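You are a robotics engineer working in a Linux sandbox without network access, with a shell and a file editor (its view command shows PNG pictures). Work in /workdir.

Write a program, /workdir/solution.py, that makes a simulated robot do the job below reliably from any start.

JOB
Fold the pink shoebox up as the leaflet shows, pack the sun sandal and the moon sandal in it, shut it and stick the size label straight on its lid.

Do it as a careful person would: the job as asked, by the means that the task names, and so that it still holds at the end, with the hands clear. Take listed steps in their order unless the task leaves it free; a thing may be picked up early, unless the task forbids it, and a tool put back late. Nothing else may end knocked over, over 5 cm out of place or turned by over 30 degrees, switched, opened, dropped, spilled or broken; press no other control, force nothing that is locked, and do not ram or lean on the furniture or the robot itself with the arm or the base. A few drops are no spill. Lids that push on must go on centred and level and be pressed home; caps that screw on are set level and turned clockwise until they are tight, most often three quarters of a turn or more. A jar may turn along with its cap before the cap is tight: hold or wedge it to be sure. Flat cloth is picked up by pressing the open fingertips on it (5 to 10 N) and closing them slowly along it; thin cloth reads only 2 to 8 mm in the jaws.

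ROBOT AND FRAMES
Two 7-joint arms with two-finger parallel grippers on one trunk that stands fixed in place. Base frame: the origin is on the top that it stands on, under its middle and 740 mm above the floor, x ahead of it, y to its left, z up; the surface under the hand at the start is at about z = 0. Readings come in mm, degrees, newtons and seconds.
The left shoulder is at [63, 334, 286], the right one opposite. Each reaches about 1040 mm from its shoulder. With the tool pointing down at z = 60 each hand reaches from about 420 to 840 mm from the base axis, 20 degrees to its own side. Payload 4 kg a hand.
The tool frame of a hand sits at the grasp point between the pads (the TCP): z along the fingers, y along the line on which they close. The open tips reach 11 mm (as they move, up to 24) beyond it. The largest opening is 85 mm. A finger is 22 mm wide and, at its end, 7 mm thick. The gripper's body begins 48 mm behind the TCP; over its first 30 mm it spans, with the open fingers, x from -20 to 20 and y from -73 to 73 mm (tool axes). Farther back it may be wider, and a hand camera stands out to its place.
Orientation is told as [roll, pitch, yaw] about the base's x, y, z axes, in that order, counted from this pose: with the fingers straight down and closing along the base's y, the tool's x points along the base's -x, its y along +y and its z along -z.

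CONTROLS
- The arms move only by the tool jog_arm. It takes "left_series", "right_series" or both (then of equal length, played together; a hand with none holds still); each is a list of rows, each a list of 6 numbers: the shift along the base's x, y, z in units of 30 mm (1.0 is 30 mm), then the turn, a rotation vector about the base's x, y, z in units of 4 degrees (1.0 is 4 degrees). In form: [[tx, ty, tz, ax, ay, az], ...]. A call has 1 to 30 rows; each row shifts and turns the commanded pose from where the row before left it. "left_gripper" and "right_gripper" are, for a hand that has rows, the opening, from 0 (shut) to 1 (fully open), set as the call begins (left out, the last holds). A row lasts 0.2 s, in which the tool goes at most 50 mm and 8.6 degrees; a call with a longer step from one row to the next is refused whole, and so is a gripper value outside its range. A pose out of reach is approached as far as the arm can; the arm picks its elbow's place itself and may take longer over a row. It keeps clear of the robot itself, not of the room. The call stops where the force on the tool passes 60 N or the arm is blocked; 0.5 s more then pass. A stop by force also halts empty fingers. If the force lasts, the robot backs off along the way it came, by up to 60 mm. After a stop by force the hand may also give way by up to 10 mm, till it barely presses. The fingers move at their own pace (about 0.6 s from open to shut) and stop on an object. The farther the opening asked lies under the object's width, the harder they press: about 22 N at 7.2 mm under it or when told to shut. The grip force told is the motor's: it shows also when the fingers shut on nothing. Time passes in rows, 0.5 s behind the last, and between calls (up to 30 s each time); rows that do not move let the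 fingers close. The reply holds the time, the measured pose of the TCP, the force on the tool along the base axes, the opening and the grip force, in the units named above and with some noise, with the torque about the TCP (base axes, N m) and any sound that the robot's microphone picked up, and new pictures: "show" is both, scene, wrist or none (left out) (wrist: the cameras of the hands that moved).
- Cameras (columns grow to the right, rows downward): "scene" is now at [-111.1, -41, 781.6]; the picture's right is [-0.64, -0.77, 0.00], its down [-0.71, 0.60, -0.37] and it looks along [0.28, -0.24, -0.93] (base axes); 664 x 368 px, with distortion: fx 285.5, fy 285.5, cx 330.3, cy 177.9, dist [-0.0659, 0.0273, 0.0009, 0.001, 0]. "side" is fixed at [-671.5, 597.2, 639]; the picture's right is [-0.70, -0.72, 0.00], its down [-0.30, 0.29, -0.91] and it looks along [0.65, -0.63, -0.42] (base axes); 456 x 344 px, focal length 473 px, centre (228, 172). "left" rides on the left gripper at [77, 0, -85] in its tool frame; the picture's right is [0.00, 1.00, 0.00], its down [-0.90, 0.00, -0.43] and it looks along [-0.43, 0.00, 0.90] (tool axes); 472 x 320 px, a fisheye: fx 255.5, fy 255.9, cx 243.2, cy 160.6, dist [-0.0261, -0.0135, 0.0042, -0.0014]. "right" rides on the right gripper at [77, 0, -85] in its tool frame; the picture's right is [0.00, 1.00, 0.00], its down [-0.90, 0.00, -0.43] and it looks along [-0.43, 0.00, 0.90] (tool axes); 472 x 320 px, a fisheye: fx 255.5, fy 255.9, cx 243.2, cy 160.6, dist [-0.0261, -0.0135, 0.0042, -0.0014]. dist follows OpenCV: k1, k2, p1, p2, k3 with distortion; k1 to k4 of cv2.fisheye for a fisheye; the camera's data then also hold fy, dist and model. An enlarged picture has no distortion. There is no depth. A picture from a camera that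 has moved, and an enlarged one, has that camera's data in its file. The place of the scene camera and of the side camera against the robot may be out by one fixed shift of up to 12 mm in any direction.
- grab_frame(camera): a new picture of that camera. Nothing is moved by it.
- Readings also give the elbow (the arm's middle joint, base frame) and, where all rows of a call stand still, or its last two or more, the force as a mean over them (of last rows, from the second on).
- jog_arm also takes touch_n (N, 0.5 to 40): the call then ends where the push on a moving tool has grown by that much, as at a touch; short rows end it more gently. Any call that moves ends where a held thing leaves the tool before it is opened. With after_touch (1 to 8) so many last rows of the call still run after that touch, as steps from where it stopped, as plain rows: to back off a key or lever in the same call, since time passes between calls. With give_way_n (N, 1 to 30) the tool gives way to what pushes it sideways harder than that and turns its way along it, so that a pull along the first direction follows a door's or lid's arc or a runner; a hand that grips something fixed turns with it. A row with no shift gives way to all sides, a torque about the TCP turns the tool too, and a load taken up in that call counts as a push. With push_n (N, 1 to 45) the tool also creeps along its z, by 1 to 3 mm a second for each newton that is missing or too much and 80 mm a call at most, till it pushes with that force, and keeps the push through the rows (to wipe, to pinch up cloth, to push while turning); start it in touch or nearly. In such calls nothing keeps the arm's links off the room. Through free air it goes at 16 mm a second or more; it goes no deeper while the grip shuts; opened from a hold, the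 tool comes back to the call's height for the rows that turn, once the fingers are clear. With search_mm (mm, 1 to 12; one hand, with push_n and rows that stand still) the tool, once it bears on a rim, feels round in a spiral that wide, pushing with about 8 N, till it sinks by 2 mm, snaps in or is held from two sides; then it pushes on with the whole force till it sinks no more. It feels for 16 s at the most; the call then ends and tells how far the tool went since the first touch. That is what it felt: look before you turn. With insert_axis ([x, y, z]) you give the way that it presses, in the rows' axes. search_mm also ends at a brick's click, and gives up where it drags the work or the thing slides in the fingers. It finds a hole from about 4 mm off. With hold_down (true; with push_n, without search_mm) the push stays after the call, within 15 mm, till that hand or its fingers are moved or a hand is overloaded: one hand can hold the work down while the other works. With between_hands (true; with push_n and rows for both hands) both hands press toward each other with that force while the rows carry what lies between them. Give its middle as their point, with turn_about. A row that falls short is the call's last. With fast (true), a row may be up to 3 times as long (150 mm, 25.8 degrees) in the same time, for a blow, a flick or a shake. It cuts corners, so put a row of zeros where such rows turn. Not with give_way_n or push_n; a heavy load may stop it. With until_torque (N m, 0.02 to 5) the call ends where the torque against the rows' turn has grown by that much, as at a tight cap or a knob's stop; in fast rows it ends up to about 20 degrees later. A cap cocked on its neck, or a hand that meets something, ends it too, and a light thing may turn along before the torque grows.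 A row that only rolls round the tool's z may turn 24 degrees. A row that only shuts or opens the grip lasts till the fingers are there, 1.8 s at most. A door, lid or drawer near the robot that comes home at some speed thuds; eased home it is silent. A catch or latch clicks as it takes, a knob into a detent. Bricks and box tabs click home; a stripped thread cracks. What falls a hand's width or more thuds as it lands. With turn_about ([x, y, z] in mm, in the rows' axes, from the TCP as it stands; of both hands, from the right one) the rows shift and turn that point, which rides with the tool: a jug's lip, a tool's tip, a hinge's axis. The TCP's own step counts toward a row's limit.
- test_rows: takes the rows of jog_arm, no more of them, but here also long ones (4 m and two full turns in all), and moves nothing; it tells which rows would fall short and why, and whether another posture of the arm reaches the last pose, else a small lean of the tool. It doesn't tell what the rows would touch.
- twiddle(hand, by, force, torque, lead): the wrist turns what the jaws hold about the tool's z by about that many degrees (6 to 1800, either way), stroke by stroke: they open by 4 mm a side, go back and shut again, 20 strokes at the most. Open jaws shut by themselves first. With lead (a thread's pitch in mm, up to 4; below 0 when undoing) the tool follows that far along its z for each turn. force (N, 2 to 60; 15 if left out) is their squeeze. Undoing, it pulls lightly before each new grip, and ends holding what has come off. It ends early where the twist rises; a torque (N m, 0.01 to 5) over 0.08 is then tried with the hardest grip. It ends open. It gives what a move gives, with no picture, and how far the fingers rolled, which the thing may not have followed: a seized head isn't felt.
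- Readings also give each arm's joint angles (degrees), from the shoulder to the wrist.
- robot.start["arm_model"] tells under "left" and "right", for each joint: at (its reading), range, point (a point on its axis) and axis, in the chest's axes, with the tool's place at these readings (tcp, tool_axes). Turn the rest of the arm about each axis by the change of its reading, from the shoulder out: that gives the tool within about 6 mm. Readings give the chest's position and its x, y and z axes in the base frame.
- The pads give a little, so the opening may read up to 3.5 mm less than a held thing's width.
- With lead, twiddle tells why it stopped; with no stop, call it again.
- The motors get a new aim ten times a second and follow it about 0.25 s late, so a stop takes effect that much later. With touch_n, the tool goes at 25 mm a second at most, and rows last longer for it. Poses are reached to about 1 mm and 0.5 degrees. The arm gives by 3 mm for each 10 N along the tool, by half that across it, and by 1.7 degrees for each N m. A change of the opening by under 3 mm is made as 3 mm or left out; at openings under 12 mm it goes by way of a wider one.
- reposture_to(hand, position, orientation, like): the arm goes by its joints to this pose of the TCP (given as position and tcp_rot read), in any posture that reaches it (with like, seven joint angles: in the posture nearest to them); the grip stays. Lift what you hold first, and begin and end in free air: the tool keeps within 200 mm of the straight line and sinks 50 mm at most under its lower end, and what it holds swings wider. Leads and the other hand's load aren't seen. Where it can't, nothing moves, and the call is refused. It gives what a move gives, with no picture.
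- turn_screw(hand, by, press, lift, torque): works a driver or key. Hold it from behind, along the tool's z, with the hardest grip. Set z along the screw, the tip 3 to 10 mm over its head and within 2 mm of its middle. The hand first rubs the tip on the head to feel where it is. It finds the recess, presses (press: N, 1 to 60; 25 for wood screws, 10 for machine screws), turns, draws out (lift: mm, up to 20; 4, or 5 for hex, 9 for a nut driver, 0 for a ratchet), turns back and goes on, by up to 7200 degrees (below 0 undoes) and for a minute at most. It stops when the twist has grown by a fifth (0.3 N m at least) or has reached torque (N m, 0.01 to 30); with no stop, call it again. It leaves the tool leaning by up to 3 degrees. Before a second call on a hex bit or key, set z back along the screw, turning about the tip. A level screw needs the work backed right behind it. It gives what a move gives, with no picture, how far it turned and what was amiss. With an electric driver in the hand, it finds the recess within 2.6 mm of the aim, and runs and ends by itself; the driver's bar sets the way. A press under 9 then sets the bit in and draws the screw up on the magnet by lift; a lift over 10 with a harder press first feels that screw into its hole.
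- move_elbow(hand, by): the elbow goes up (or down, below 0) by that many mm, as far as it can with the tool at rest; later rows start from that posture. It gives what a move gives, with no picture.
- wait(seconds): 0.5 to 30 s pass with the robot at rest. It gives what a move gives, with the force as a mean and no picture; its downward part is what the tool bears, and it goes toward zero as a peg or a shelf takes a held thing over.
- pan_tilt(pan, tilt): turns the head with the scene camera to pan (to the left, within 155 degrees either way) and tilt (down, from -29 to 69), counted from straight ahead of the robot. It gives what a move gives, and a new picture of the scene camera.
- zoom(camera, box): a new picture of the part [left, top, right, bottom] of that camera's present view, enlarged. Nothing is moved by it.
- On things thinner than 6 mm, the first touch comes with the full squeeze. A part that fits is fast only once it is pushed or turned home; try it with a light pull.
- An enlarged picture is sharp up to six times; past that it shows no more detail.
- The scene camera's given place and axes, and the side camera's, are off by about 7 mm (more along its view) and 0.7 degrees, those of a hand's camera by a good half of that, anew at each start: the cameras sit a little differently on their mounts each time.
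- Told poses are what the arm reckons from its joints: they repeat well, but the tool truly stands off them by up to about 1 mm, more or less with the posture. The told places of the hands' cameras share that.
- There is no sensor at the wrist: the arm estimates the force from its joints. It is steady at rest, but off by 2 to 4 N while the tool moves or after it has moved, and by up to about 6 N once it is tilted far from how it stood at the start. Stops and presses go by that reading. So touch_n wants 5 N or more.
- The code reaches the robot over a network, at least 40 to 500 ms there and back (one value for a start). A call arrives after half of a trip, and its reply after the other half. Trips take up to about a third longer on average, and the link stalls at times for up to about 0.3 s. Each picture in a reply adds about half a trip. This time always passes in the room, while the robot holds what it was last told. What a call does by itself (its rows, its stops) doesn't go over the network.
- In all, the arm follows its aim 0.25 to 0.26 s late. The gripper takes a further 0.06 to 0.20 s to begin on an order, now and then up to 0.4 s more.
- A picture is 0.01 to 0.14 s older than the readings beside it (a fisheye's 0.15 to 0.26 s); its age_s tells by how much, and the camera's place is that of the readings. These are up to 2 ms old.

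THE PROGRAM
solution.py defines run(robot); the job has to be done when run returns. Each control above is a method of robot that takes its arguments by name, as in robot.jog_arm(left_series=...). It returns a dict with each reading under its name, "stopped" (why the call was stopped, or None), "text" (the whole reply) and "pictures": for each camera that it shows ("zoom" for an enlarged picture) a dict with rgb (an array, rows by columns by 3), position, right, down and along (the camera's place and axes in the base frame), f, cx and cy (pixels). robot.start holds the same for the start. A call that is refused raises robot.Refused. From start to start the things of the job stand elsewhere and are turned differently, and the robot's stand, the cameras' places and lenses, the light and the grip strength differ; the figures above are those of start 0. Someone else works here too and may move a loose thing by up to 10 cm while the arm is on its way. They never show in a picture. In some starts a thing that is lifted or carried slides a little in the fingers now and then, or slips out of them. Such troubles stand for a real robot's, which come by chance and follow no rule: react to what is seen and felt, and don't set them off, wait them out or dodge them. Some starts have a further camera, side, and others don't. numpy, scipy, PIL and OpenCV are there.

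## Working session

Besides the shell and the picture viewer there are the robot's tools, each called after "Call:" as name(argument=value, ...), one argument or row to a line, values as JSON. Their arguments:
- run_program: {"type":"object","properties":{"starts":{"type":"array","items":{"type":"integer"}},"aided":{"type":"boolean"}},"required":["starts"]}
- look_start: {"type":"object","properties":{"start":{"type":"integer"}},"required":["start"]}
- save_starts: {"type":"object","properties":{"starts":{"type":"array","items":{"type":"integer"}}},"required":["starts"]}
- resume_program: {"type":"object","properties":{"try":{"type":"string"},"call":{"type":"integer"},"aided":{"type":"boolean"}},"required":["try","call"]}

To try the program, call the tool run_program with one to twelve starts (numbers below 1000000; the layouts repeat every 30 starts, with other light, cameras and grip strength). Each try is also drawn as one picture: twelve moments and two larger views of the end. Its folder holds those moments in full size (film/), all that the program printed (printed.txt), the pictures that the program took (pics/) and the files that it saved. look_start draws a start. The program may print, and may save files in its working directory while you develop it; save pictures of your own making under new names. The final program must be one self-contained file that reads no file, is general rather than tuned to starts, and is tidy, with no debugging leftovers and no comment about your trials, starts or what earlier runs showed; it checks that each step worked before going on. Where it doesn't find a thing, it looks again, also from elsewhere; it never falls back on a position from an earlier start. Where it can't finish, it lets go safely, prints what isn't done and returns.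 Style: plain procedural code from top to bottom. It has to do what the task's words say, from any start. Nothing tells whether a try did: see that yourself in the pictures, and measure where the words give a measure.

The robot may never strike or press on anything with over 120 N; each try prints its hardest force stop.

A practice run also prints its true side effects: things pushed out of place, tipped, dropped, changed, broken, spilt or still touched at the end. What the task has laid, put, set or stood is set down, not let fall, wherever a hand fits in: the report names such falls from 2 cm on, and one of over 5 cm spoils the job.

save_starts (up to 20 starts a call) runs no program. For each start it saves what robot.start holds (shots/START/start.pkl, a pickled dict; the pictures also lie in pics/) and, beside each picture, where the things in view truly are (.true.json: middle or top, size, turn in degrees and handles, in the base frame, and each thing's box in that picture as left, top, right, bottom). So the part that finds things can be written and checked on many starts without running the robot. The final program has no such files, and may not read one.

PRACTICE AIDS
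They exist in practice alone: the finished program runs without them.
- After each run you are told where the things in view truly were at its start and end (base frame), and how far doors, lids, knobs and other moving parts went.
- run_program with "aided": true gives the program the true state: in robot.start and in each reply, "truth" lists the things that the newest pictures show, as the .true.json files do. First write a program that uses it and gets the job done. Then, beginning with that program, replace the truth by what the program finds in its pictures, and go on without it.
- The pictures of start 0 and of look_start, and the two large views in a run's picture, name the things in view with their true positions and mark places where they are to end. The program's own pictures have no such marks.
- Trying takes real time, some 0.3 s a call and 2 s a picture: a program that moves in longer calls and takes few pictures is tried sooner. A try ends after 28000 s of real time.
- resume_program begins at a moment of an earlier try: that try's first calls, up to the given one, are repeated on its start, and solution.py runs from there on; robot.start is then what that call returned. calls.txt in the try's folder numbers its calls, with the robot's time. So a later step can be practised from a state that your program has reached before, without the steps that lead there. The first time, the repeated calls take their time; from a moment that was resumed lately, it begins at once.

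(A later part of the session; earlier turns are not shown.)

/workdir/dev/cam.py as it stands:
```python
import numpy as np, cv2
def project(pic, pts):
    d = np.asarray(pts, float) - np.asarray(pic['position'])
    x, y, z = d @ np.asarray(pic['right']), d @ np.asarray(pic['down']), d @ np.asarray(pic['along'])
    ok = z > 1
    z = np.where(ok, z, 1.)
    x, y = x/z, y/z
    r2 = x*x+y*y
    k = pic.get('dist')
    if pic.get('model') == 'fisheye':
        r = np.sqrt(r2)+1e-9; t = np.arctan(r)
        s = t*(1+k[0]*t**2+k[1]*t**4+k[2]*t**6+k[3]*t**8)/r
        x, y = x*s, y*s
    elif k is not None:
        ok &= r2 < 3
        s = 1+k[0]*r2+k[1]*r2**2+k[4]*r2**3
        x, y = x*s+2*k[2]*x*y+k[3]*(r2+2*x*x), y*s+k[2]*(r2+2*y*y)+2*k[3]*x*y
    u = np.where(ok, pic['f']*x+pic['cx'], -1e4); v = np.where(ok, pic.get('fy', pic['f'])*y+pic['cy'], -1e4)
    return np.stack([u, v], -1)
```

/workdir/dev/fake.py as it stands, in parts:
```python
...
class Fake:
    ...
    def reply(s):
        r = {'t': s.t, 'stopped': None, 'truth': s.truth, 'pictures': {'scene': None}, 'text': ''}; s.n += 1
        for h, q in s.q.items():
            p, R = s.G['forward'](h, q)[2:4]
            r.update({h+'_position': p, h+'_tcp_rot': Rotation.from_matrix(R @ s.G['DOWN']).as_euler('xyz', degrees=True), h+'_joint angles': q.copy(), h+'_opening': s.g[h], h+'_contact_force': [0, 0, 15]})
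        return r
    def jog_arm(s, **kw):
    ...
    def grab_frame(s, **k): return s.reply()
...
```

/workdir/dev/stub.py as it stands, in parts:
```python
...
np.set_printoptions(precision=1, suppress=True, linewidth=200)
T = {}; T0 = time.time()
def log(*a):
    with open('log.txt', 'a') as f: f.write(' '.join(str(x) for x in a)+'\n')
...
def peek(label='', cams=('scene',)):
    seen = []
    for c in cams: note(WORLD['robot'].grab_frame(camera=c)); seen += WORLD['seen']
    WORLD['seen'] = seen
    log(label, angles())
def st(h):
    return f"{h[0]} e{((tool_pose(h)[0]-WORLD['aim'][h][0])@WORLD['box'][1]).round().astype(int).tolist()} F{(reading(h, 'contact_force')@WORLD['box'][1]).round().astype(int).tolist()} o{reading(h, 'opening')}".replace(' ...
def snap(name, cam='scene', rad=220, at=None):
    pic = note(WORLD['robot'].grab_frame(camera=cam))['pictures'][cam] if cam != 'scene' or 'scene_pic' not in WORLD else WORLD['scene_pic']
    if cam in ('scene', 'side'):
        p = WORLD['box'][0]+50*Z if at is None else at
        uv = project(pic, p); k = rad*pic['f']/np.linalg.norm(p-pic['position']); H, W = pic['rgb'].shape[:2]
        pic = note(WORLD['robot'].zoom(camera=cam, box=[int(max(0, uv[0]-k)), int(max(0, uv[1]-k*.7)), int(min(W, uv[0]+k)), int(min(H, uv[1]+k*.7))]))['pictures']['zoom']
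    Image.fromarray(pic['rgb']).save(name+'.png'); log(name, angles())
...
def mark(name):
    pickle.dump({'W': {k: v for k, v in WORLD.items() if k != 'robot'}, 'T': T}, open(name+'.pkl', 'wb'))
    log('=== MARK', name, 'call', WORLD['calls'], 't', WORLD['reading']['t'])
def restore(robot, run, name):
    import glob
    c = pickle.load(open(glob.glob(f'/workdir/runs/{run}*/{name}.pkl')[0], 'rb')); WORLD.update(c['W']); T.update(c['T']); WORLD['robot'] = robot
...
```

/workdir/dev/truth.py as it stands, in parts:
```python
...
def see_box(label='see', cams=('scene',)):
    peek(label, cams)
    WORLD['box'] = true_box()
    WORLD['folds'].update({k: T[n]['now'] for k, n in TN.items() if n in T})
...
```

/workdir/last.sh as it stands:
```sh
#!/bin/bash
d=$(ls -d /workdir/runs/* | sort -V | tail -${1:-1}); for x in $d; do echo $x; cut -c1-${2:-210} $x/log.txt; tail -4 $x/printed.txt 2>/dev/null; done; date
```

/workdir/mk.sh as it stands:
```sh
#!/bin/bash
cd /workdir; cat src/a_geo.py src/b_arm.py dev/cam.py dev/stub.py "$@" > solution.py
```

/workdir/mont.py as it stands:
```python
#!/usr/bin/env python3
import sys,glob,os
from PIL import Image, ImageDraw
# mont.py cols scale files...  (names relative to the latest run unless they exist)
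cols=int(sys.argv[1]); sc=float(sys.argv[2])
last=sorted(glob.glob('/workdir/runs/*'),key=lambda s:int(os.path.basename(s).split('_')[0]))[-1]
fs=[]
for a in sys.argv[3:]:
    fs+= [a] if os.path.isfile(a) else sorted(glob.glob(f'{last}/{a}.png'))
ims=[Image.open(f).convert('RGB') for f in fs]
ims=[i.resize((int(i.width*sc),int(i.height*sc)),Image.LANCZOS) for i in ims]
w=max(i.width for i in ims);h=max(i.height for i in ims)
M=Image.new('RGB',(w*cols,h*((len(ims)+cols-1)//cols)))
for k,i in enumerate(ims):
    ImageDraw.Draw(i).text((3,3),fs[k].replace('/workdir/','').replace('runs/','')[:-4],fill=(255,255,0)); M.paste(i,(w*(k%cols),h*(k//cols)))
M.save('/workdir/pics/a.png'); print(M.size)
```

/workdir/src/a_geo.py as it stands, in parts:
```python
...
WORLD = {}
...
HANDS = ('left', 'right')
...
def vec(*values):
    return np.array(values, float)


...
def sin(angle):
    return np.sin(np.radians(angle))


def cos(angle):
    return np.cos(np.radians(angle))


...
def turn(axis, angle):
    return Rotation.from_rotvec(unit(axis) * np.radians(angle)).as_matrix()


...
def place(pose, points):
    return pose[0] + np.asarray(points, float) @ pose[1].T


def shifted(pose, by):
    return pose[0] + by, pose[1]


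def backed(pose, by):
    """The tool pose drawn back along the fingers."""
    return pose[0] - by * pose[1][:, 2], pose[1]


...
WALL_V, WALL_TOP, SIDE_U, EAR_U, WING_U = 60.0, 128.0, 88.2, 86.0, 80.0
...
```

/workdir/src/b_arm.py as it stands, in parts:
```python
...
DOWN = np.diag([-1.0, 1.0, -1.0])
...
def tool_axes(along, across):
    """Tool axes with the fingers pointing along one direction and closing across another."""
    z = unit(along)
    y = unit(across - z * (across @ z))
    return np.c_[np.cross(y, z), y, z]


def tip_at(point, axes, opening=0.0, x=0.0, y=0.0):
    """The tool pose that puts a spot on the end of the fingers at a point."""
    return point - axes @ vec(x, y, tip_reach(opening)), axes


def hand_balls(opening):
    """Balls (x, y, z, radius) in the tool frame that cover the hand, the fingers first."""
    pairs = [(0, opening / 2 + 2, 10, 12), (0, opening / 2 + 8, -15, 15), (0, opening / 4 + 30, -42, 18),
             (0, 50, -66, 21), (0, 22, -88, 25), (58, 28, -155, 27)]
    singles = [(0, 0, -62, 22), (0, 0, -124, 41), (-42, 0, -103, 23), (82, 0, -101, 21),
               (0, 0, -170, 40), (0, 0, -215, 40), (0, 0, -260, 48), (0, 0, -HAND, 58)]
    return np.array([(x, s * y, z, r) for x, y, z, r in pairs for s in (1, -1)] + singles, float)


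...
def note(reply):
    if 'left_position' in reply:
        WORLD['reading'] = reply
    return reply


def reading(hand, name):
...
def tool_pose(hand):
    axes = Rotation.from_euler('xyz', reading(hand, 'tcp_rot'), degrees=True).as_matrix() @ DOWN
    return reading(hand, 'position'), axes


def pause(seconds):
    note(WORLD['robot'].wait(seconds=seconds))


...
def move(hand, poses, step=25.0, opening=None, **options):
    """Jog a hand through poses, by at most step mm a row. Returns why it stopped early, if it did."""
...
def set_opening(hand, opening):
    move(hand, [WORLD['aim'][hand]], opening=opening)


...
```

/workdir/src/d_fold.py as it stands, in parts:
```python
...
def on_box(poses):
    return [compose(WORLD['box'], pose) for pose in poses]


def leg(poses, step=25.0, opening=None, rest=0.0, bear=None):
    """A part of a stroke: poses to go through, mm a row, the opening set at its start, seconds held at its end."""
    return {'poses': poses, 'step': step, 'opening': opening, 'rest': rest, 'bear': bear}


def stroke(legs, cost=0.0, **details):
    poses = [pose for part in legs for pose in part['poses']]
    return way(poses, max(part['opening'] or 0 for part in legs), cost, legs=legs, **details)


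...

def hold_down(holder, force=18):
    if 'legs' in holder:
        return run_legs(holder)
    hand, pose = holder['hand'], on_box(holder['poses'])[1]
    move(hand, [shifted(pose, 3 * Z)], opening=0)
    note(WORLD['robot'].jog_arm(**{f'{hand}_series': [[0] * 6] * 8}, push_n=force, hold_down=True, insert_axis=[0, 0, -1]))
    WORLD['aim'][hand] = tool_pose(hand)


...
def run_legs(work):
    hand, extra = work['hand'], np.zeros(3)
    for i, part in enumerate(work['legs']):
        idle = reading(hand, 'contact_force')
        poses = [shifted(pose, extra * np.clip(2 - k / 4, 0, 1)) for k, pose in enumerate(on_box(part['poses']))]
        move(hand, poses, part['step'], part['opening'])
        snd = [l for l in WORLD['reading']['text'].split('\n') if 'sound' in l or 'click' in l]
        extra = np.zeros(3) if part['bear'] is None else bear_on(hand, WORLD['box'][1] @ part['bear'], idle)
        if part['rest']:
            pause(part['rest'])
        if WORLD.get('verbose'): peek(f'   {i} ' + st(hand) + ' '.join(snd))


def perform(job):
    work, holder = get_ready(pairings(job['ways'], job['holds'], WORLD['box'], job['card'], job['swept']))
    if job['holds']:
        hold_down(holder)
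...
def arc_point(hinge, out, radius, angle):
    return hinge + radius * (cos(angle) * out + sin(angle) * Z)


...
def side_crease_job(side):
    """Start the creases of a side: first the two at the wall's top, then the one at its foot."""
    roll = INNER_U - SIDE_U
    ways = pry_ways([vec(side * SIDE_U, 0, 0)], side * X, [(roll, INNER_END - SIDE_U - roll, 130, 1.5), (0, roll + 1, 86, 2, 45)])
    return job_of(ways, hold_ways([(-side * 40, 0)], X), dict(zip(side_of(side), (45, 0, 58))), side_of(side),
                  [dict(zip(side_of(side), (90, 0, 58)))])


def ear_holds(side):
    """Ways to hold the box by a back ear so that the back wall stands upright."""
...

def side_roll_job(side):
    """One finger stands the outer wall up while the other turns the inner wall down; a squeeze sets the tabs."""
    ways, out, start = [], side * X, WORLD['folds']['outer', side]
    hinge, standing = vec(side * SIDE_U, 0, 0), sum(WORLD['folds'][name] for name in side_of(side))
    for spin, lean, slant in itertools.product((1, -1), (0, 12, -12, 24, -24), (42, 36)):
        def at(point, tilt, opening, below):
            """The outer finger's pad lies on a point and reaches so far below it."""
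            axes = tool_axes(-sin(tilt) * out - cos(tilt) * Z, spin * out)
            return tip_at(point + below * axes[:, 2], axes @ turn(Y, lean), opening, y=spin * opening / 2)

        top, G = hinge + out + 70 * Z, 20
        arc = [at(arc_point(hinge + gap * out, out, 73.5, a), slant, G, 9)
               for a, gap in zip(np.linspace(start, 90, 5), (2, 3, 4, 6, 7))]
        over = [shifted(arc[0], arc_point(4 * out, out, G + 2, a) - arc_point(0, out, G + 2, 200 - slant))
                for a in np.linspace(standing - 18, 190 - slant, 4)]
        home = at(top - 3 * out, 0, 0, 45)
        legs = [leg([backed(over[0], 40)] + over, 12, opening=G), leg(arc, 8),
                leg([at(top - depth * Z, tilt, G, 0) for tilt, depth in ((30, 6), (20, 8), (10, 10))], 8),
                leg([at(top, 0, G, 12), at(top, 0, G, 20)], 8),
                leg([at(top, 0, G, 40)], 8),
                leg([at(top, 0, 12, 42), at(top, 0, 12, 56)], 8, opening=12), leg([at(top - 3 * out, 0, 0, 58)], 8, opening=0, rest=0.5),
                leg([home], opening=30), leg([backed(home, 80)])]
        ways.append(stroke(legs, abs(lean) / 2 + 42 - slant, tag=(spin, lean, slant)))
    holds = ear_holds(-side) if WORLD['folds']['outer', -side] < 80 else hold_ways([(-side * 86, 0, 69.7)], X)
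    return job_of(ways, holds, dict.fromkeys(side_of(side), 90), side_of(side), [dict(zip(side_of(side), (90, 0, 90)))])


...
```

Call:
resume_program(
  try="036_start3",
  call=199,
  aided=true,
)

```text
start 3: the program ran to its end; ended at 494 s after 46 calls; force stops 0; side effects: tb box left back ear is still touched; picture: runs/038_start3/film.png
truly, at the start (base frame, mm): pink shoebox middle [306.0, 490.0, 1.0], turned 173.0 degrees; sun sandal middle [332.0, 55.0, 14.0], turned -19.0 degrees; pink shoebox inside top [305.0, 486.0, 2.0], turned 173.0 degrees; moon sandal middle [38.0, 145.0, 14.0], turned -13.0 degrees; size label middle [299.0, 723.0, 75.0], turned 101.0 degrees; label feeder middle [263.0, 716.0, 38.0], turned 101.0 degrees; pink shoebox right front ear middle [206.0, 596.0, 1.0], turned to -0.0 degrees (shut 90.0, open 0.0); pink shoebox right wall top middle [148.0, 510.0, 1.0], turned to 0.0 degrees (shut 90.0, open 0.0); pink shoebox right outer wall middle [185.0, 506.0, 1.0], turned to -0.0 degrees (shut 90.0, open 0.0); pink shoebox right inner wall middle [113.0, 515.0, 1.0], turned to 0.0 degrees (shut 90.0, open 0.0); pink shoebox front wall middle [318.0, 583.0, 1.0], turned to 0.0 degrees (shut 90.0, open 0.0); pink shoebox tuck flap middle [271.0, 216.0, 1.0], turned to -0.0 degrees (shut 90.0, open 0.0); pink shoebox left lid wing middle [387.0, 290.0, 1.0], turned to 0.0 degrees (shut 90.0, open 0.0); pink shoebox right back ear middle [182.0, 413.0, 1.0], turned to 0.0 degrees (shut 90.0, open 0.0); pink shoebox lid middle [282.0, 304.0, 1.0], turned to 0.0 degrees (shut 90.0, open 0.0); pink shoebox left front ear middle [430.0, 567.0, 1.0], turned to -0.0 degrees (shut 90.0, open 0.0)
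truly, at the end (base frame, mm): pink shoebox middle [350.0, 51.0, 1.0], turned -88.0 degrees; sun sandal middle [380.0, -400.0, 14.0], turned 90.0 degrees; pink shoebox inside top [354.0, 51.0, 2.0], turned -88.0 degrees; moon sandal middle [380.0, -481.0, 14.0], turned -90.0 degrees; size label middle [299.0, 723.0, 75.0], turned 101.0 degrees; pink shoebox left back ear middle [379.0, 141.0, 33.0], turned to 82.7 degrees (shut 90.0, open 0.0); pink shoebox right inner wall middle [354.0, -48.0, 69.0], turned to 72.8 degrees (shut 90.0, open 0.0); pink shoebox right wall top middle [355.0, -80.0, 58.0], turned to 39.5 degrees (shut 90.0, open 0.0); pink shoebox left front ear middle [310.0, 138.0, 35.0], turned to 84.2 degrees (shut 90.0, open 0.0); pink shoebox right front ear middle [317.0, -39.0, 36.0], turned to 84.4 degrees (shut 90.0, open 0.0); pink shoebox left outer wall middle [345.0, 173.0, 1.0], turned to 0.4 degrees (shut 90.0, open 0.0); pink shoebox right outer wall middle [354.0, -59.0, 29.0], turned to 51.4 degrees (shut 90.0, open 0.0); pink shoebox right back ear middle [386.0, -34.0, 34.0], turned to 88.5 degrees (shut 90.0, open 0.0); pink shoebox left lid wing middle [450.0, 161.0, 107.0], turned to -1.4 degrees (shut 90.0, open 0.0); pink shoebox left wall top middle [343.0, 209.0, 1.0], turned to 0.8 degrees (shut 90.0, open 0.0); pink shoebox back wall middle [409.0, 53.0, 35.0], turned to 91.0 degrees (shut 90.0, open 0.0)
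truly, parts that move: pink shoebox right front ear turns from 90 (shut) to 0 (open) degrees: -0 at the start, -0 to 90 on the way, 84.4 at the end; pink shoebox right wall top turns from 90 (shut) to 0 (open) degrees: 0 at the start, 0 to 76 on the way, 39.5 at the end; pink shoebox right outer wall turns from 90 (shut) to 0 (open) degrees: -0 at the start, -0 to 90.4 on the way, 51.4 at the end; pink shoebox right inner wall turns from 90 (shut) to 0 (open) degrees: 0 at the start, 0 to 140.1 on the way, 72.8 at the end; pink shoebox front wall turns from 90 (shut) to 0 (open) degrees: 0 at the start, 0 to 86.2 on the way, 85.6 at the end; pink shoebox tuck flap turns from 90 (shut) to 0 (open) degrees: -0 at the start, -0 to 48.7 on the way, 48.7 at the end; pink shoebox left lid wing turns from 90 (shut) to 0 (open) degrees: 0 at the start, -1.4 to 0 on the way, -1.4 at the end; pink shoebox right back ear turns from 90 (shut) to 0 (open) degrees: 0 at the start, 0 to 90 on the way, 88.5 at the end
```

```bash
cd /workdir && ./last.sh; ./mont.py 1 1.5 p
```

```text
/workdir/runs/038_start3
see #187 t468 box[347,52,1]y-89t0 front?86 back=91 lid?-51 tuck?50 fe+=90 be+=90 o+=90 i+=110 fe-=84 be-=84
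   a r e[0,0,-1] F[-1,1,0] o20.4 #190 t470 box[348,52,1]y-89t0 r+=8 i+=131
   b r e[0,0,1] F[-1,1,2] o20.8 #193 t472 r+=17 i+=140
   c r e[0,0,0] F[-2,1,-1] o11.2 #196 t473 r+=43 i+=129
   26 r e[1,0,1] F[-2,3,1] o11.6 #199 t475 r+=44
   22 r e[0,0,0] F[0,1,0] o11.2 #202 t476 r+=45 i+=128
   19 r e[1,0,0] F[0,1,0] o11.2 #205 t478 r+=46
   16 r e[0,0,0] F[0,1,0] o11.2 #208 t479 r+=47
   13 r e[1,0,1] F[1,1,2] o11.2 #211 t481 i+=127
   10 r e[0,0,3] F[1,-1,9] o11.2 #214 t482 r+=50 i+=125
   7 r e[1,0,5] F[0,0,12] o11.6 #217 t484 r+=76 i+=100
   4 r e[0,0,7] F[2,-1,18] o11.2 #220 t485 
p #221 t485 
   shut r e[2,0,7] F[6,1,20] o6.8 #225 t489 i+=104
   open r e[3,-1,8] F[-1,1,-1] o30.4 #228 t492 r+=75
   up r e[0,0,0] F[0,1,-4] o30.4 #231 t494 box[350,51,1]y-88t0 fe+=84 be+=88 o+=51 r+=40 i+=73 be-=83
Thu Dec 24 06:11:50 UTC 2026
(708, 480)
```

View /workdir/pics/a.png

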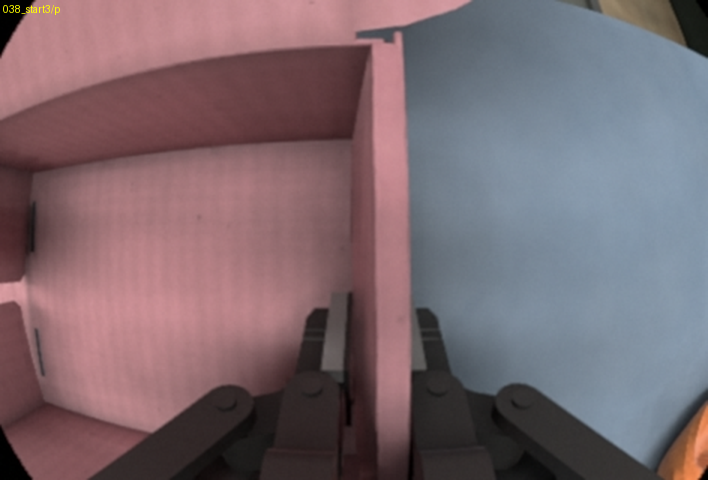

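```bash
cd /workdir && cat > dev/e1.py <<'E'
def run(robot):
    try: main(robot)
    except Exception: log(traceback.format_exc()[-300:])
def say(h, tag):
    snd = [l for l in WORLD['reading']['text'].split('\n') if 'sound' in l or 'click' in l]
    peek(f'   {tag} ' + st(h) + ' '.join(snd), ('scene', 'right'))
def close(name, p, rad=22):
    pic = note(WORLD['robot'].grab_frame(camera='left'))['pictures']['left']
    uv = project(pic, p); k = rad*pic['f']/np.linalg.norm(p-pic['position']); H, W = pic['rgb'].shape[:2]
    pic = note(WORLD['robot'].zoom(camera='left', box=[int(max(0, uv[0]-k)), int(max(0, uv[1]-k*.7)), int(min(W, uv[0]+k)), int(min(H, uv[1]+k*.7))]))['pictures']['zoom']
    Image.fromarray(pic['rgb']).save(name+'.png')
def main(robot):
    restore(robot, '035_start3', 'g1'); pause(0.5); WORLD['aim'] = {h: tool_pose(h) for h in HANDS}; see_box()
    h = 'right'
    def at(v, z, lean, g): return on_box([tip_at(vec(89.2-g/2, v, z), turn(X, lean) @ tool_axes(-Z, X), g)])[0]
    move(h, [at(25, 58, 28, 20)], 8)
    move(h, [at(25, 36, 28, 20)], 8)
    move(h, [at(25, 30, 28, 15), at(25, 18, 28, 15)], 8, opening=15); say(h, 'c')
    set_opening('left', 30); move('left', [backed(WORLD['aim']['left'], 90)], opening=80)
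    see_box()
    ax = turn(Y, -25) @ DOWN if False else np.c_[vec(-cos(15), 0, -sin(15)), Y, vec(sin(15), 0, -cos(15))]
    move('left', on_box([(vec(-50, 20, 110), ax)]))
    p = place(WORLD['box'], (82, 30, 2))
    close('q0', p)
    for z in (13, 10, 7, 4):
        move(h, [at(25, z, 28, 15)], 3); say(h, z)
    close('q1', p)
    for g in (12, 9, 6):
        move(h, [at(25, 4, 28, g)], 3, opening=g); say(h, f'g{g}'); close(f'q2_{g:02}', p)
    move(h, [at(25, -6, 28, 6)], 3); say(h, 'hard'); close('q3', p)
    set_opening(h, 0); pause(0.5); say(h, 'shut'); close('q4', p)
    log(WORLD['reading']['text'][:100])
    move(h, [at(25, 10, 28, 6)], 3, opening=30); say(h, 'open')
    move(h, [shifted(WORLD['aim'][h], 80*Z)]); say(h, 'up')
E
./mk.sh dev/truth.py src/d_fold.py dev/e1.py
```

```text
(no output)
```

Call:
resume_program(
  try="036_start3",
  call=199,
  aided=true,
)

```text
start 3: the program ran to its end; ended at 510 s after 60 calls; force stops 0; side effects: none; picture: runs/039_start3/film.png
truly, at the start (base frame, mm): pink shoebox middle [306.0, 490.0, 1.0], turned 173.0 degrees; sun sandal middle [332.0, 55.0, 14.0], turned -19.0 degrees; pink shoebox inside top [305.0, 486.0, 2.0], turned 173.0 degrees; moon sandal middle [38.0, 145.0, 14.0], turned -13.0 degrees; size label middle [299.0, 723.0, 75.0], turned 101.0 degrees; label feeder middle [263.0, 716.0, 38.0], turned 101.0 degrees; pink shoebox right front ear middle [206.0, 596.0, 1.0], turned to -0.0 degrees (shut 90.0, open 0.0); pink shoebox right wall top middle [148.0, 510.0, 1.0], turned to 0.0 degrees (shut 90.0, open 0.0); pink shoebox right outer wall middle [185.0, 506.0, 1.0], turned to -0.0 degrees (shut 90.0, open 0.0); pink shoebox right inner wall middle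 [113.0, 515.0, 1.0], turned to 0.0 degrees (shut 90.0, open 0.0); pink shoebox front wall middle [318.0, 583.0, 1.0], turned to 0.0 degrees (shut 90.0, open 0.0); pink shoebox tuck flap middle [271.0, 216.0, 1.0], turned to -0.0 degrees (shut 90.0, open 0.0); pink shoebox left lid wing middle [387.0, 290.0, 1.0], turned to 0.0 degrees (shut 90.0, open 0.0); pink shoebox right back ear middle [182.0, 413.0, 1.0], turned to 0.0 degrees (shut 90.0, open 0.0); pink shoebox lid middle [282.0, 304.0, 1.0], turned to 0.0 degrees (shut 90.0, open 0.0); pink shoebox left front ear middle [430.0, 567.0, 1.0], turned to -0.0 degrees (shut 90.0, open 0.0)
truly, at the end (base frame, mm): pink shoebox middle [370.0, 52.0, 1.0], turned -86.0 degrees; sun sandal middle [380.0, -400.0, 14.0], turned 90.0 degrees; pink shoebox inside top [374.0, 52.0, 2.0], turned -86.0 degrees; moon sandal middle [380.0, -481.0, 14.0], turned -90.0 degrees; size label middle [299.0, 723.0, 75.0], turned 101.0 degrees; pink shoebox right wall top middle [375.0, -34.0, 69.0], turned to 94.1 degrees (shut 90.0, open 0.0); pink shoebox right inner wall middle [375.0, -31.0, 35.0], turned to 85.3 degrees (shut 90.0, open 0.0); pink shoebox right outer wall middle [375.0, -36.0, 35.0], turned to 89.6 degrees (shut 90.0, open 0.0); pink shoebox right back ear middle [410.0, -32.0, 35.0], turned to 89.5 degrees (shut 90.0, open 0.0); pink shoebox right front ear middle [340.0, -36.0, 35.0], turned to 89.5 degrees (shut 90.0, open 0.0); pink shoebox left back ear middle [399.0, 144.0, 35.0], turned to 80.9 degrees (shut 90.0, open 0.0); pink shoebox left front ear middle [329.0, 138.0, 35.0], turned to 84.0 degrees (shut 90.0, open 0.0); pink shoebox back wall middle [432.0, 56.0, 35.0], turned to 86.5 degrees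 (shut 90.0, open 0.0); pink shoebox right lid wing middle [490.0, -46.0, 103.0], turned to -1.1 degrees (shut 90.0, open 0.0); pink shoebox lid middle [482.0, 59.0, 103.0], turned to -51.5 degrees (shut 90.0, open 0.0); pink shoebox left lid wing middle [476.0, 165.0, 103.0], turned to -1.3 degrees (shut 90.0, open 0.0)
truly, parts that move: pink shoebox right front ear turns from 90 (shut) to 0 (open) degrees: -0 at the start, -0 to 90 on the way, 89.5 at the end; pink shoebox right wall top turns from 90 (shut) to 0 (open) degrees: 0 at the start, 0 to 94.1 on the way, 94.1 at the end; pink shoebox right outer wall turns from 90 (shut) to 0 (open) degrees: -0 at the start, -0 to 90.4 on the way, 89.6 at the end; pink shoebox right inner wall turns from 90 (shut) to 0 (open) degrees: 0 at the start, 0 to 139.9 on the way, 85.3 at the end; pink shoebox front wall turns from 90 (shut) to 0 (open) degrees: 0 at the start, 0 to 87.2 on the way, 87.2 at the end; pink shoebox tuck flap turns from 90 (shut) to 0 (open) degrees: -0 at the start, -0 to 48.7 on the way, 48.7 at the end; pink shoebox left lid wing turns from 90 (shut) to 0 (open) degrees: 0 at the start, -1.4 to 0 on the way, -1.3 at the end; pink shoebox right back ear turns from 90 (shut) to 0 (open) degrees: 0 at the start, 0 to 90 on the way, 89.5 at the end
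```

```bash
cd /workdir && ./last.sh; ./mont.py 3 0.9 'q*'
```

```text
/workdir/runs/039_start3
see #187 t468 box[347,52,1]y-89t0 front=86 back=91 lid?-51 tuck?50 fe+?84 be+?85 o+=90 r+=7 i+=110 fe-=84 be-=84
   STOP stopped in row 3 (right hand): the held thing left the tool; the commanded pose is now the measured one
   c r e[1,0,1] F[1,-2,2] o13.6 #193 t474 box[355,52,1]y-85t0 r+=43 i+=130 be-=81
see #196 t477 box[359,53,1]y-88t0 tuck=49 r+=41
   13 r e[0,1,1] F[-1,-1,0] o14.8 #202 t483 box[369,53,1]y-86t0 fe+=90 be+=90
   10 r e[0,1,4] F[-1,-2,8] o14.8 #205 t484 r+=42
   7 r e[0,0,6] F[0,-2,13] o15.2 #208 t486 back=85 i+=129
   4 r e[0,0,9] F[1,-3,20] o15.2 #211 t487 r+=45 i+=126
   g12 r e[0,0,9] F[3,-3,20] o14.0 #216 t490 box[370,53,3]y-86t1 back=83 r+=46 i+=127
   g9 r e[0,1,8] F[-2,-3,15] o10.8 #221 t492 box[370,54,3]y-86t1 r+=65 i+=112
   g6 r e[0,1,8] F[1,-4,15] o8.4 #226 t494 box[370,54,5]y-86t3 r+=66 i+=114
   hard r e[0,1,17] F[5,-6,37] o8.4 #231 t497 r+=72 i+=108
   shut r e[-1,2,16] F[4,-3,34] o8.0 #237 t505 box[371,55,4]y-86t2 front=87 back=86 r+=91 i+=89
t: 504.6
left_position: [377.8, 105.7, 110.6]
left_tcp_rot: [-0.3, -14.9, -87.5]
left_contact_force:
   open r e[0,1,1] F[-3,3,-2] o30.0 #242 t508 box[370,54,4]y-86t2 r+=94 i+=85
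   up r e[0,1,0] F[0,2,-4] o30.0 #245 t509 box[370,52,1]y-86t0 lid=-52
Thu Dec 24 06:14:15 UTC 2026
(1272, 1272)
```

View /workdir/pics/a.png

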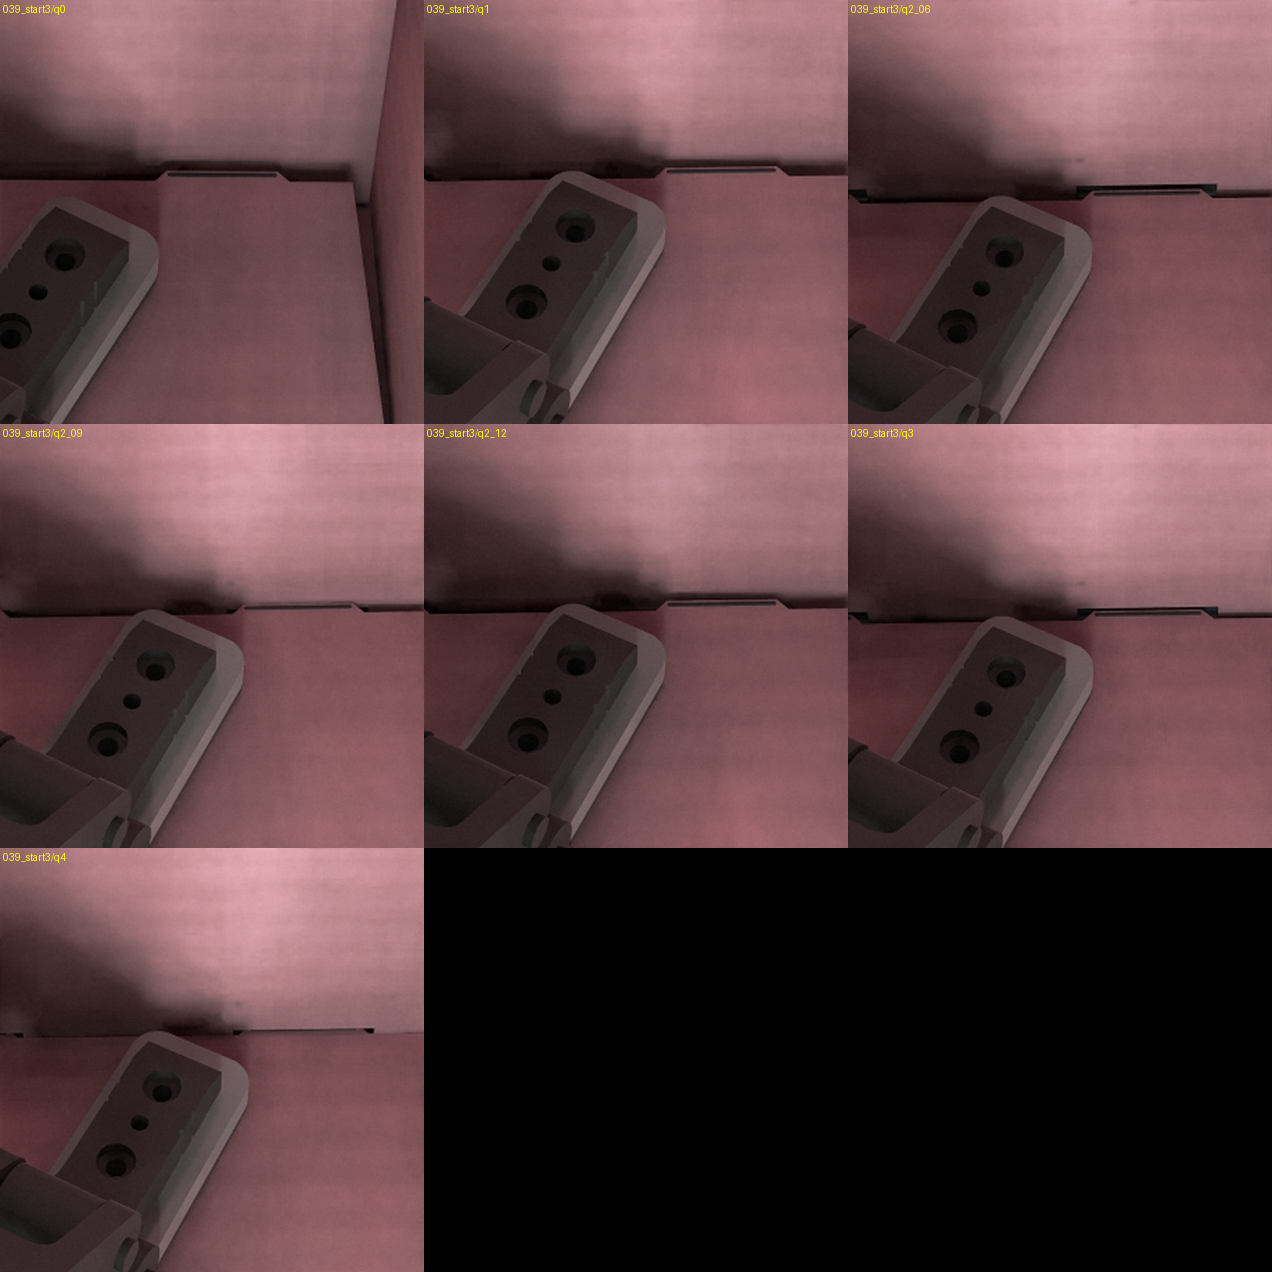

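```bash
cd /workdir
python3 - <<'E'
s=open('src/d_fold.py').read()
a=s.index("def side_roll_job"); b=s.index("    holds = ear_holds(-side)")
s=s[:a]+'''def side_roll_job(side):
    """One finger stands the outer wall up while the other turns the inner wall down; the palm sets the tabs."""
    ways, out, start = [], side * X, WORLD['folds']['outer', side]
    for spin, lean, slant, end in itertools.product((1, -1), (0, 12, -12, 24, -24), (42, 36), (1, -1)):
        def at(point, tilt, lean, opening, below=0):
            """The outer finger's pad lies on a point and reaches so far beyond it."""
            axes = tool_axes(-sin(tilt) * out - cos(tilt) * Z, spin * out)
            return tip_at(point + below * axes[:, 2], axes @ turn(Y, spin * side * lean), opening, y=spin * opening / 2)

        def astride(height, opening):
            return at(hinge + (1 if opening > 8 else 1.4) * out + height * Z, 0, 30 * end, opening)

        hinge = vec(side * SIDE_U, 22 * end, 0)
        arc = [at(arc_point(hinge + gap * out, out, 73.5, a), slant, lean, 30, 10)
               for a, gap in zip(np.linspace(start, 90, 5), (13, 10, 8, 7, 7))]
        upright = [at(hinge + out + height * Z, tilt, lean + (30 * end - lean) * (1 - tilt / slant), 30)
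                   for tilt, height in ((30, 64), (20, 62), (10, 60), (0, 58))]
        legs = [leg([backed(arc[0], 70), arc[0]], 12, opening=30), leg(arc + upright + [astride(34, 30)], 8),
                leg([astride(30, 13), astride(22, 13)], 10, opening=13), leg([astride(19, 7.5)], opening=7.5, rest=0.5, press=28),
                leg([astride(12, 7.5)], opening=30), leg([astride(95, 7.5)])]
        ways.append(stroke(legs, abs(lean) / 2 + 42 - slant, tag=(spin, lean, slant, end)))
'''+s[b:]
s=s.replace('''def leg(poses, step=25.0, opening=None, rest=0.0, bear=None):''','''def leg(poses, step=25.0, opening=None, rest=0.0, bear=None, press=0.0):''').replace("'bear': bear}","'bear': bear, 'press': press}")
s=s.replace('''        if part['rest']:
            pause(part['rest'])
''','''        if part['rest']:
            pause(part['rest'])
        if part['press']:
            if WORLD.get('verbose'): peek(f'   {i} ' + st(hand) + ' '.join(snd), ('scene', hand))
            press_down(hand, part['press'])
            snd = [l for l in WORLD['reading']['text'].split('\\n') if 'sound' in l or 'click' in l]
''').replace("""peek(f'   {i} ' + st(hand) + ' '.join(snd))
""","""peek(f'   {i} ' + st(hand) + ' '.join(snd), ('scene', hand))
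    WORLD['aim'][hand] = tool_pose(hand)
""")
s=s.replace('''    note(WORLD['robot'].jog_arm(**{f'{hand}_series': [[0] * 6] * 8}, push_n=force, hold_down=True, insert_axis=[0, 0, -1]))
    WORLD['aim'][hand] = tool_pose(hand)
''','''    press_down(hand, force, hold_down=True)
''').replace('''def hold_down(''','''def press_down(hand, force, **options):
    note(WORLD['robot'].jog_arm(**{f'{hand}_series': [[0] * 6] * 8}, push_n=force, insert_axis=[0, 0, -1], **options))
    WORLD['aim'][hand] = tool_pose(hand)


def hold_down(''')
open('src/d_fold.py','w').write(s)
open('dev/e1.py','w').write('''def run(robot):
    try: main(robot)
    except Exception: log(traceback.format_exc()[-300:])
def main(robot):
    restore(robot, '035_start3', 'g1')
    for side in (1, -1):
        if side < 0: WORLD['verbose'] = 0; perform(side_crease_job(side)); see_box(); mark(f'g{side}')
        WORLD['verbose'] = 1; perform(side_roll_job(side)); see_box(); snap(f'r{side}'); mark(f'h{side}')
        if WORLD['folds']['outer', side] < 80: break
''')
E
./mk.sh dev/truth.py src/d_fold.py dev/e1.py; python3 dev/fake.py runs/035_start3/g1.pkl 2>&1 | grep -E '  ready|NONE|Error|!!!'
```

```text
  ready 37 [('right', 41, 15, (-1, 0, 42, 1)), ('left', 6, 31, (1, 0))] dq 0.0 real 1
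!!! jog beyond limits right [  74.   30.   26.  131. -142.   -0.  -94.] [8.4]
  ready 15 [('left', 10, 50, (1, 0)), ('right', 26, 18, ((40, 0), 180, -15))] dq 0.0 real 2
  ready 13 [('left', 34, 16, (1, -12, 42, -1)), ('right', 5, 61, ((86, 0, 69.7), 180, -15))] dq 0.0 real 2
```

Call:
resume_program(
  try="035_start3",
  call=185,
  aided=true,
)

```text
start 3: the program ran to its end; ended at 560 s after 87 calls; force stops 0; side effects: none; picture: runs/040_start3/film.png
truly, at the start (base frame, mm): pink shoebox middle [306.0, 490.0, 1.0], turned 173.0 degrees; sun sandal middle [332.0, 55.0, 14.0], turned -19.0 degrees; pink shoebox inside top [305.0, 486.0, 2.0], turned 173.0 degrees; moon sandal middle [38.0, 145.0, 14.0], turned -13.0 degrees; size label middle [299.0, 723.0, 75.0], turned 101.0 degrees; label feeder middle [263.0, 716.0, 38.0], turned 101.0 degrees; pink shoebox right front ear middle [206.0, 596.0, 1.0], turned to -0.0 degrees (shut 90.0, open 0.0); pink shoebox right wall top middle [148.0, 510.0, 1.0], turned to 0.0 degrees (shut 90.0, open 0.0); pink shoebox right outer wall middle [185.0, 506.0, 1.0], turned to -0.0 degrees (shut 90.0, open 0.0); pink shoebox right inner wall middle [113.0, 515.0, 1.0], turned to 0.0 degrees (shut 90.0, open 0.0); pink shoebox front wall middle [318.0, 583.0, 1.0], turned to 0.0 degrees (shut 90.0, open 0.0); pink shoebox tuck flap middle [271.0, 216.0, 1.0], turned to -0.0 degrees (shut 90.0, open 0.0); pink shoebox left lid wing middle [387.0, 290.0, 1.0], turned to 0.0 degrees (shut 90.0, open 0.0); pink shoebox right back ear middle [182.0, 413.0, 1.0], turned to 0.0 degrees (shut 90.0, open 0.0); pink shoebox lid middle [282.0, 304.0, 1.0], turned to 0.0 degrees (shut 90.0, open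 0.0); pink shoebox left front ear middle [430.0, 567.0, 1.0], turned to -0.0 degrees (shut 90.0, open 0.0)
truly, at the end (base frame, mm): pink shoebox middle [351.0, 49.0, 1.0], turned -89.0 degrees; sun sandal middle [380.0, -400.0, 14.0], turned 90.0 degrees; pink shoebox inside top [355.0, 50.0, 2.0], turned -89.0 degrees; moon sandal middle [380.0, -481.0, 14.0], turned -90.0 degrees; size label middle [299.0, 723.0, 75.0], turned 101.0 degrees; pink shoebox left inner wall middle [348.0, 151.0, 72.0], turned to 76.6 degrees (shut 90.0, open 0.0); pink shoebox left wall top middle [348.0, 181.0, 56.0], turned to 29.7 degrees (shut 90.0, open 0.0); pink shoebox left front ear middle [314.0, 137.0, 35.0], turned to 85.6 degrees (shut 90.0, open 0.0); pink shoebox left outer wall middle [348.0, 159.0, 28.0], turned to 50.8 degrees (shut 90.0, open 0.0); pink shoebox left back ear middle [382.0, 137.0, 34.0], turned to 87.1 degrees (shut 90.0, open 0.0); pink shoebox right wall top middle [353.0, -37.0, 69.0], turned to 91.3 degrees (shut 90.0, open 0.0); pink shoebox left lid wing middle [459.0, 158.0, 102.0], turned to -1.3 degrees (shut 90.0, open 0.0); pink shoebox front wall middle [289.0, 48.0, 35.0], turned to 87.5 degrees (shut 90.0, open 0.0); pink shoebox back wall middle [411.0, 51.0, 35.0], turned to 89.3 degrees (shut 90.0, open 0.0); pink shoebox right lid wing middle [464.0, -54.0, 102.0], turned to -1.1 degrees (shut 90.0, open 0.0); pink shoebox lid middle [460.0, 52.0, 102.0], turned to -55.4 degrees (shut 90.0, open 0.0)
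truly, parts that move: pink shoebox right front ear turns from 90 (shut) to 0 (open) degrees: -0 at the start, -0 to 90.1 on the way, 90 at the end; pink shoebox right wall top turns from 90 (shut) to 0 (open) degrees: 0 at the start, 0 to 92.5 on the way, 91.3 at the end; pink shoebox right outer wall turns from 90 (shut) to 0 (open) degrees: -0 at the start, -0 to 90.4 on the way, 90.4 at the end; pink shoebox right inner wall turns from 90 (shut) to 0 (open) degrees: 0 at the start, 0 to 139.2 on the way, 88 at the end; pink shoebox front wall turns from 90 (shut) to 0 (open) degrees: 0 at the start, 0 to 87.5 on the way, 87.5 at the end; pink shoebox tuck flap turns from 90 (shut) to 0 (open) degrees: -0 at the start, -0 to 48.7 on the way, 48.7 at the end; pink shoebox left lid wing turns from 90 (shut) to 0 (open) degrees: 0 at the start, -1.4 to 0 on the way, -1.3 at the end; pink shoebox right back ear turns from 90 (shut) to 0 (open) degrees: 0 at the start, 0 to 90 on the way, 90 at the end
```

```bash
cd /workdir && ./last.sh
```

```text
/workdir/runs/040_start3
  ready 37 [('right', 41, 15, (-1, 0, 42, 1)), ('left', 6, 31, (1, 0))] dq 2.0 real 8
   0 l e[0,0,0] F[1,-1,1] o30.0 #190 t449 box[346,53,1]y-90t0 front?86 back=66 lid=-51 tuck?49 fe+?84 be+=85 o+=44 i+=66 fe-=84 be-=85
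   1 l e[0,0,0] F[1,-1,1] o2.0 #193 t451 o+=43
   2 l e[0,0,0] F[-1,-1,1] o2.0 #196 t453 box[349,51,1]y-88t0 back=91 o+=42 be-=83
   0 r e[0,0,0] F[-1,2,-4] o30.0 #199 t456 box[349,52,1]y-88t0 be+=88 r+=5 i+=97
   1 r e[0,0,0] F[0,0,-2] o30.4 #202 t462 box[347,53,1]y-89t0 front=85 fe+=90 be+=90 o+=90 r+=8 i+=139 be-=84
   2 r e[1,0,1] F[-1,0,-1] o13.6 #205 t463 box[348,52,1]y-89t0 r+=41 i+=130
   STOP stopped in row 1 (right hand): the held thing left the tool; the commanded pose is now the measured one
   3 r e[0,0,0] F[-2,-1,-2] o7.2 #210 t466 box[348,53,1]y-89t0 r+=53 i+=125
   3 r e[0,0,0] F[3,-1,28] o7.6 #213 t469 box[348,52,1]y-89t0 r+=74 i+=105
   4 r e[-1,1,0] F[0,1,25] o30.0heard: click, click #216 t472 r+=92 i+=88
   5 r e[1,0,-11] F[-2,0,-4] o30.0 #219 t474 
see #222 t477 r+=91
r1 #224 t477 
=== MARK h1 call 224 t 476.7
  ready 12 [('left', 10, 44, (1, 0)), ('right', 30, 13, ((40, 0), 180, -15))] dq 3.0 real 72
   lack 3.1
see #241 t522 box[350,49,1]y-89t0 front?87 back?89 be-=86 o-=44 i-=66
=== MARK g-1 call 241 t 522.4
  ready 12 [('left', 41, 9, (1, -12, 42, -1)), ('right', 4, 62, ((86, 0, 69.7), 180, -15))] dq 1.0 real 136
   0 l e[0,-1,0] F[-2,-1,0] o30.0 #249 t542 r-=5 i-=100
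   1 l e[0,0,0] F[-1,-3,0] o30.4 #252 t547 fe-=90 be-=90 o-=90 r-=8 i-=139
   2 l e[0,0,1] F[-1,-1,2] o13.2 #255 t549 r-=41 i-=130
   3 l e[0,0,1] F[-3,-2,2] o7.2 #259 t552 front=88 r-=53 i-=125
   STOP stopped in row 3 (left hand): the held thing left the tool; the commanded pose is now the measured one
   3 l e[0,0,0] F[-2,-1,2] o6.8 #262 t554 r-=56 i-=124
   4 l e[0,0,2] F[-2,-2,5] o30.4 #265 t556 r-=60 i-=108
   5 l e[0,0,1] F[0,-2,1] o30.4 #268 t558 box[351,49,1]y-89t0 fe-=86 be-=87 o-=51 r-=30 i-=77
see #270 t560 lid=-55
r-1 #272 t560 
=== MARK h-1 call 272 t 559.5
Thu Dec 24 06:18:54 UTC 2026
```

```bash
cd /workdir && python3 - <<'E'
s=open('src/d_fold.py').read()
s=s.replace('''    note(WORLD['robot'].jog_arm(**{f'{hand}_series': [[0] * 6] * 8}, push_n=force, insert_axis=[0, 0, -1], **options))
    WORLD['aim'][hand] = tool_pose(hand)
''','''    for _ in range(4):
        still = {f'{hand}_series': [[0] * 6] * 8}
        if not note(WORLD['robot'].jog_arm(**still, push_n=force, insert_axis=[0, 0, -1], **options))['stopped']:
            break
    WORLD['aim'][hand] = tool_pose(hand)


def set_tabs(hand):
    """Press on the wall's top with the palm; the tabs snap in as the jaws let the wall go."""
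    clicks = WORLD['clicks']
    for force in (32, 40, 45):
        set_opening(hand, 7.5)
        pause(0.5)
        press_down(hand, force)
        peek('   pressed ' + st(hand), (hand,))
        set_opening(hand, 13)
        peek('   opened ' + st(hand) + str(WORLD['clicks']), (hand,))
        if WORLD['clicks'] > clicks:
            break
''').replace('''            if WORLD.get('verbose'): peek(f'   {i} ' + st(hand) + ' '.join(snd), ('scene', hand))
            press_down(hand, part['press'])
            snd = [l for l in WORLD['reading']['text'].split('\\n') if 'sound' in l or 'click' in l]
''','''            part['then'](hand)
''').replace("if part['press']:","if part['then']:").replace("press=0.0):","then=None):").replace("'press': press","'then': then")
s=s.replace('''        snd = [l for l in WORLD['reading']['text'].split('\\n') if 'sound' in l or 'click' in l]
''','').replace(" + ' '.join(snd)","")
s=s.replace('''leg([astride(30, 13), astride(22, 13)], 10, opening=13), leg([astride(19, 7.5)], opening=7.5, rest=0.5, press=28),
                leg([astride(12, 7.5)], opening=30), leg([astride(95, 7.5)])]''','''leg([astride(30, 13), astride(22, 13), astride(19, 7.5)], 10, opening=13, then=set_tabs),
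                leg([astride(110, 7.5)], 12, opening=30)]''')
open('src/d_fold.py','w').write(s)
s=open('src/b_arm.py').read()
s=s.replace('''        WORLD['reading'] = reply
''','''        WORLD['reading'] = reply
    WORLD['clicks'] += any(line.startswith('heard') and 'click' in line for line in reply.get('text', '').split('\\n'))
''').replace("(0, 0, -62, 22), ","(0, 0, -74, 22), ")
open('src/b_arm.py','w').write(s)
s=open('dev/stub.py').read()
s=s.replace("T = {}; T0","WORLD['clicks'] = 0\nT = {}; T0")
open('dev/stub.py','w').write(s)
open('dev/e1.py','w').write('''def run(robot):
    try: main(robot)
    except Exception: log(traceback.format_exc()[-300:])
def main(robot):
    restore(robot, '040_start3', 'g-1')
    for side in (-1,):
        perform(side_roll_job(side)); see_box(); snap(f'r{side}'); mark(f'h{side}')
''')
E
./mk.sh dev/truth.py src/d_fold.py dev/e1.py; python3 dev/fake.py runs/040_start3/g-1.pkl 2>&1 | grep -E '  ready|NONE|Error|!!!'
```

```text
  ready 10 [('left', 35, 14, (1, 0, 42, -1)), ('right', 4, 62, ((86, 0, 69.7), 180, -15))] dq 0.0 real 0
!!! jog beyond limits left [ 44.  47.  61. 136. 102. -79.  76.] [8.7]
```

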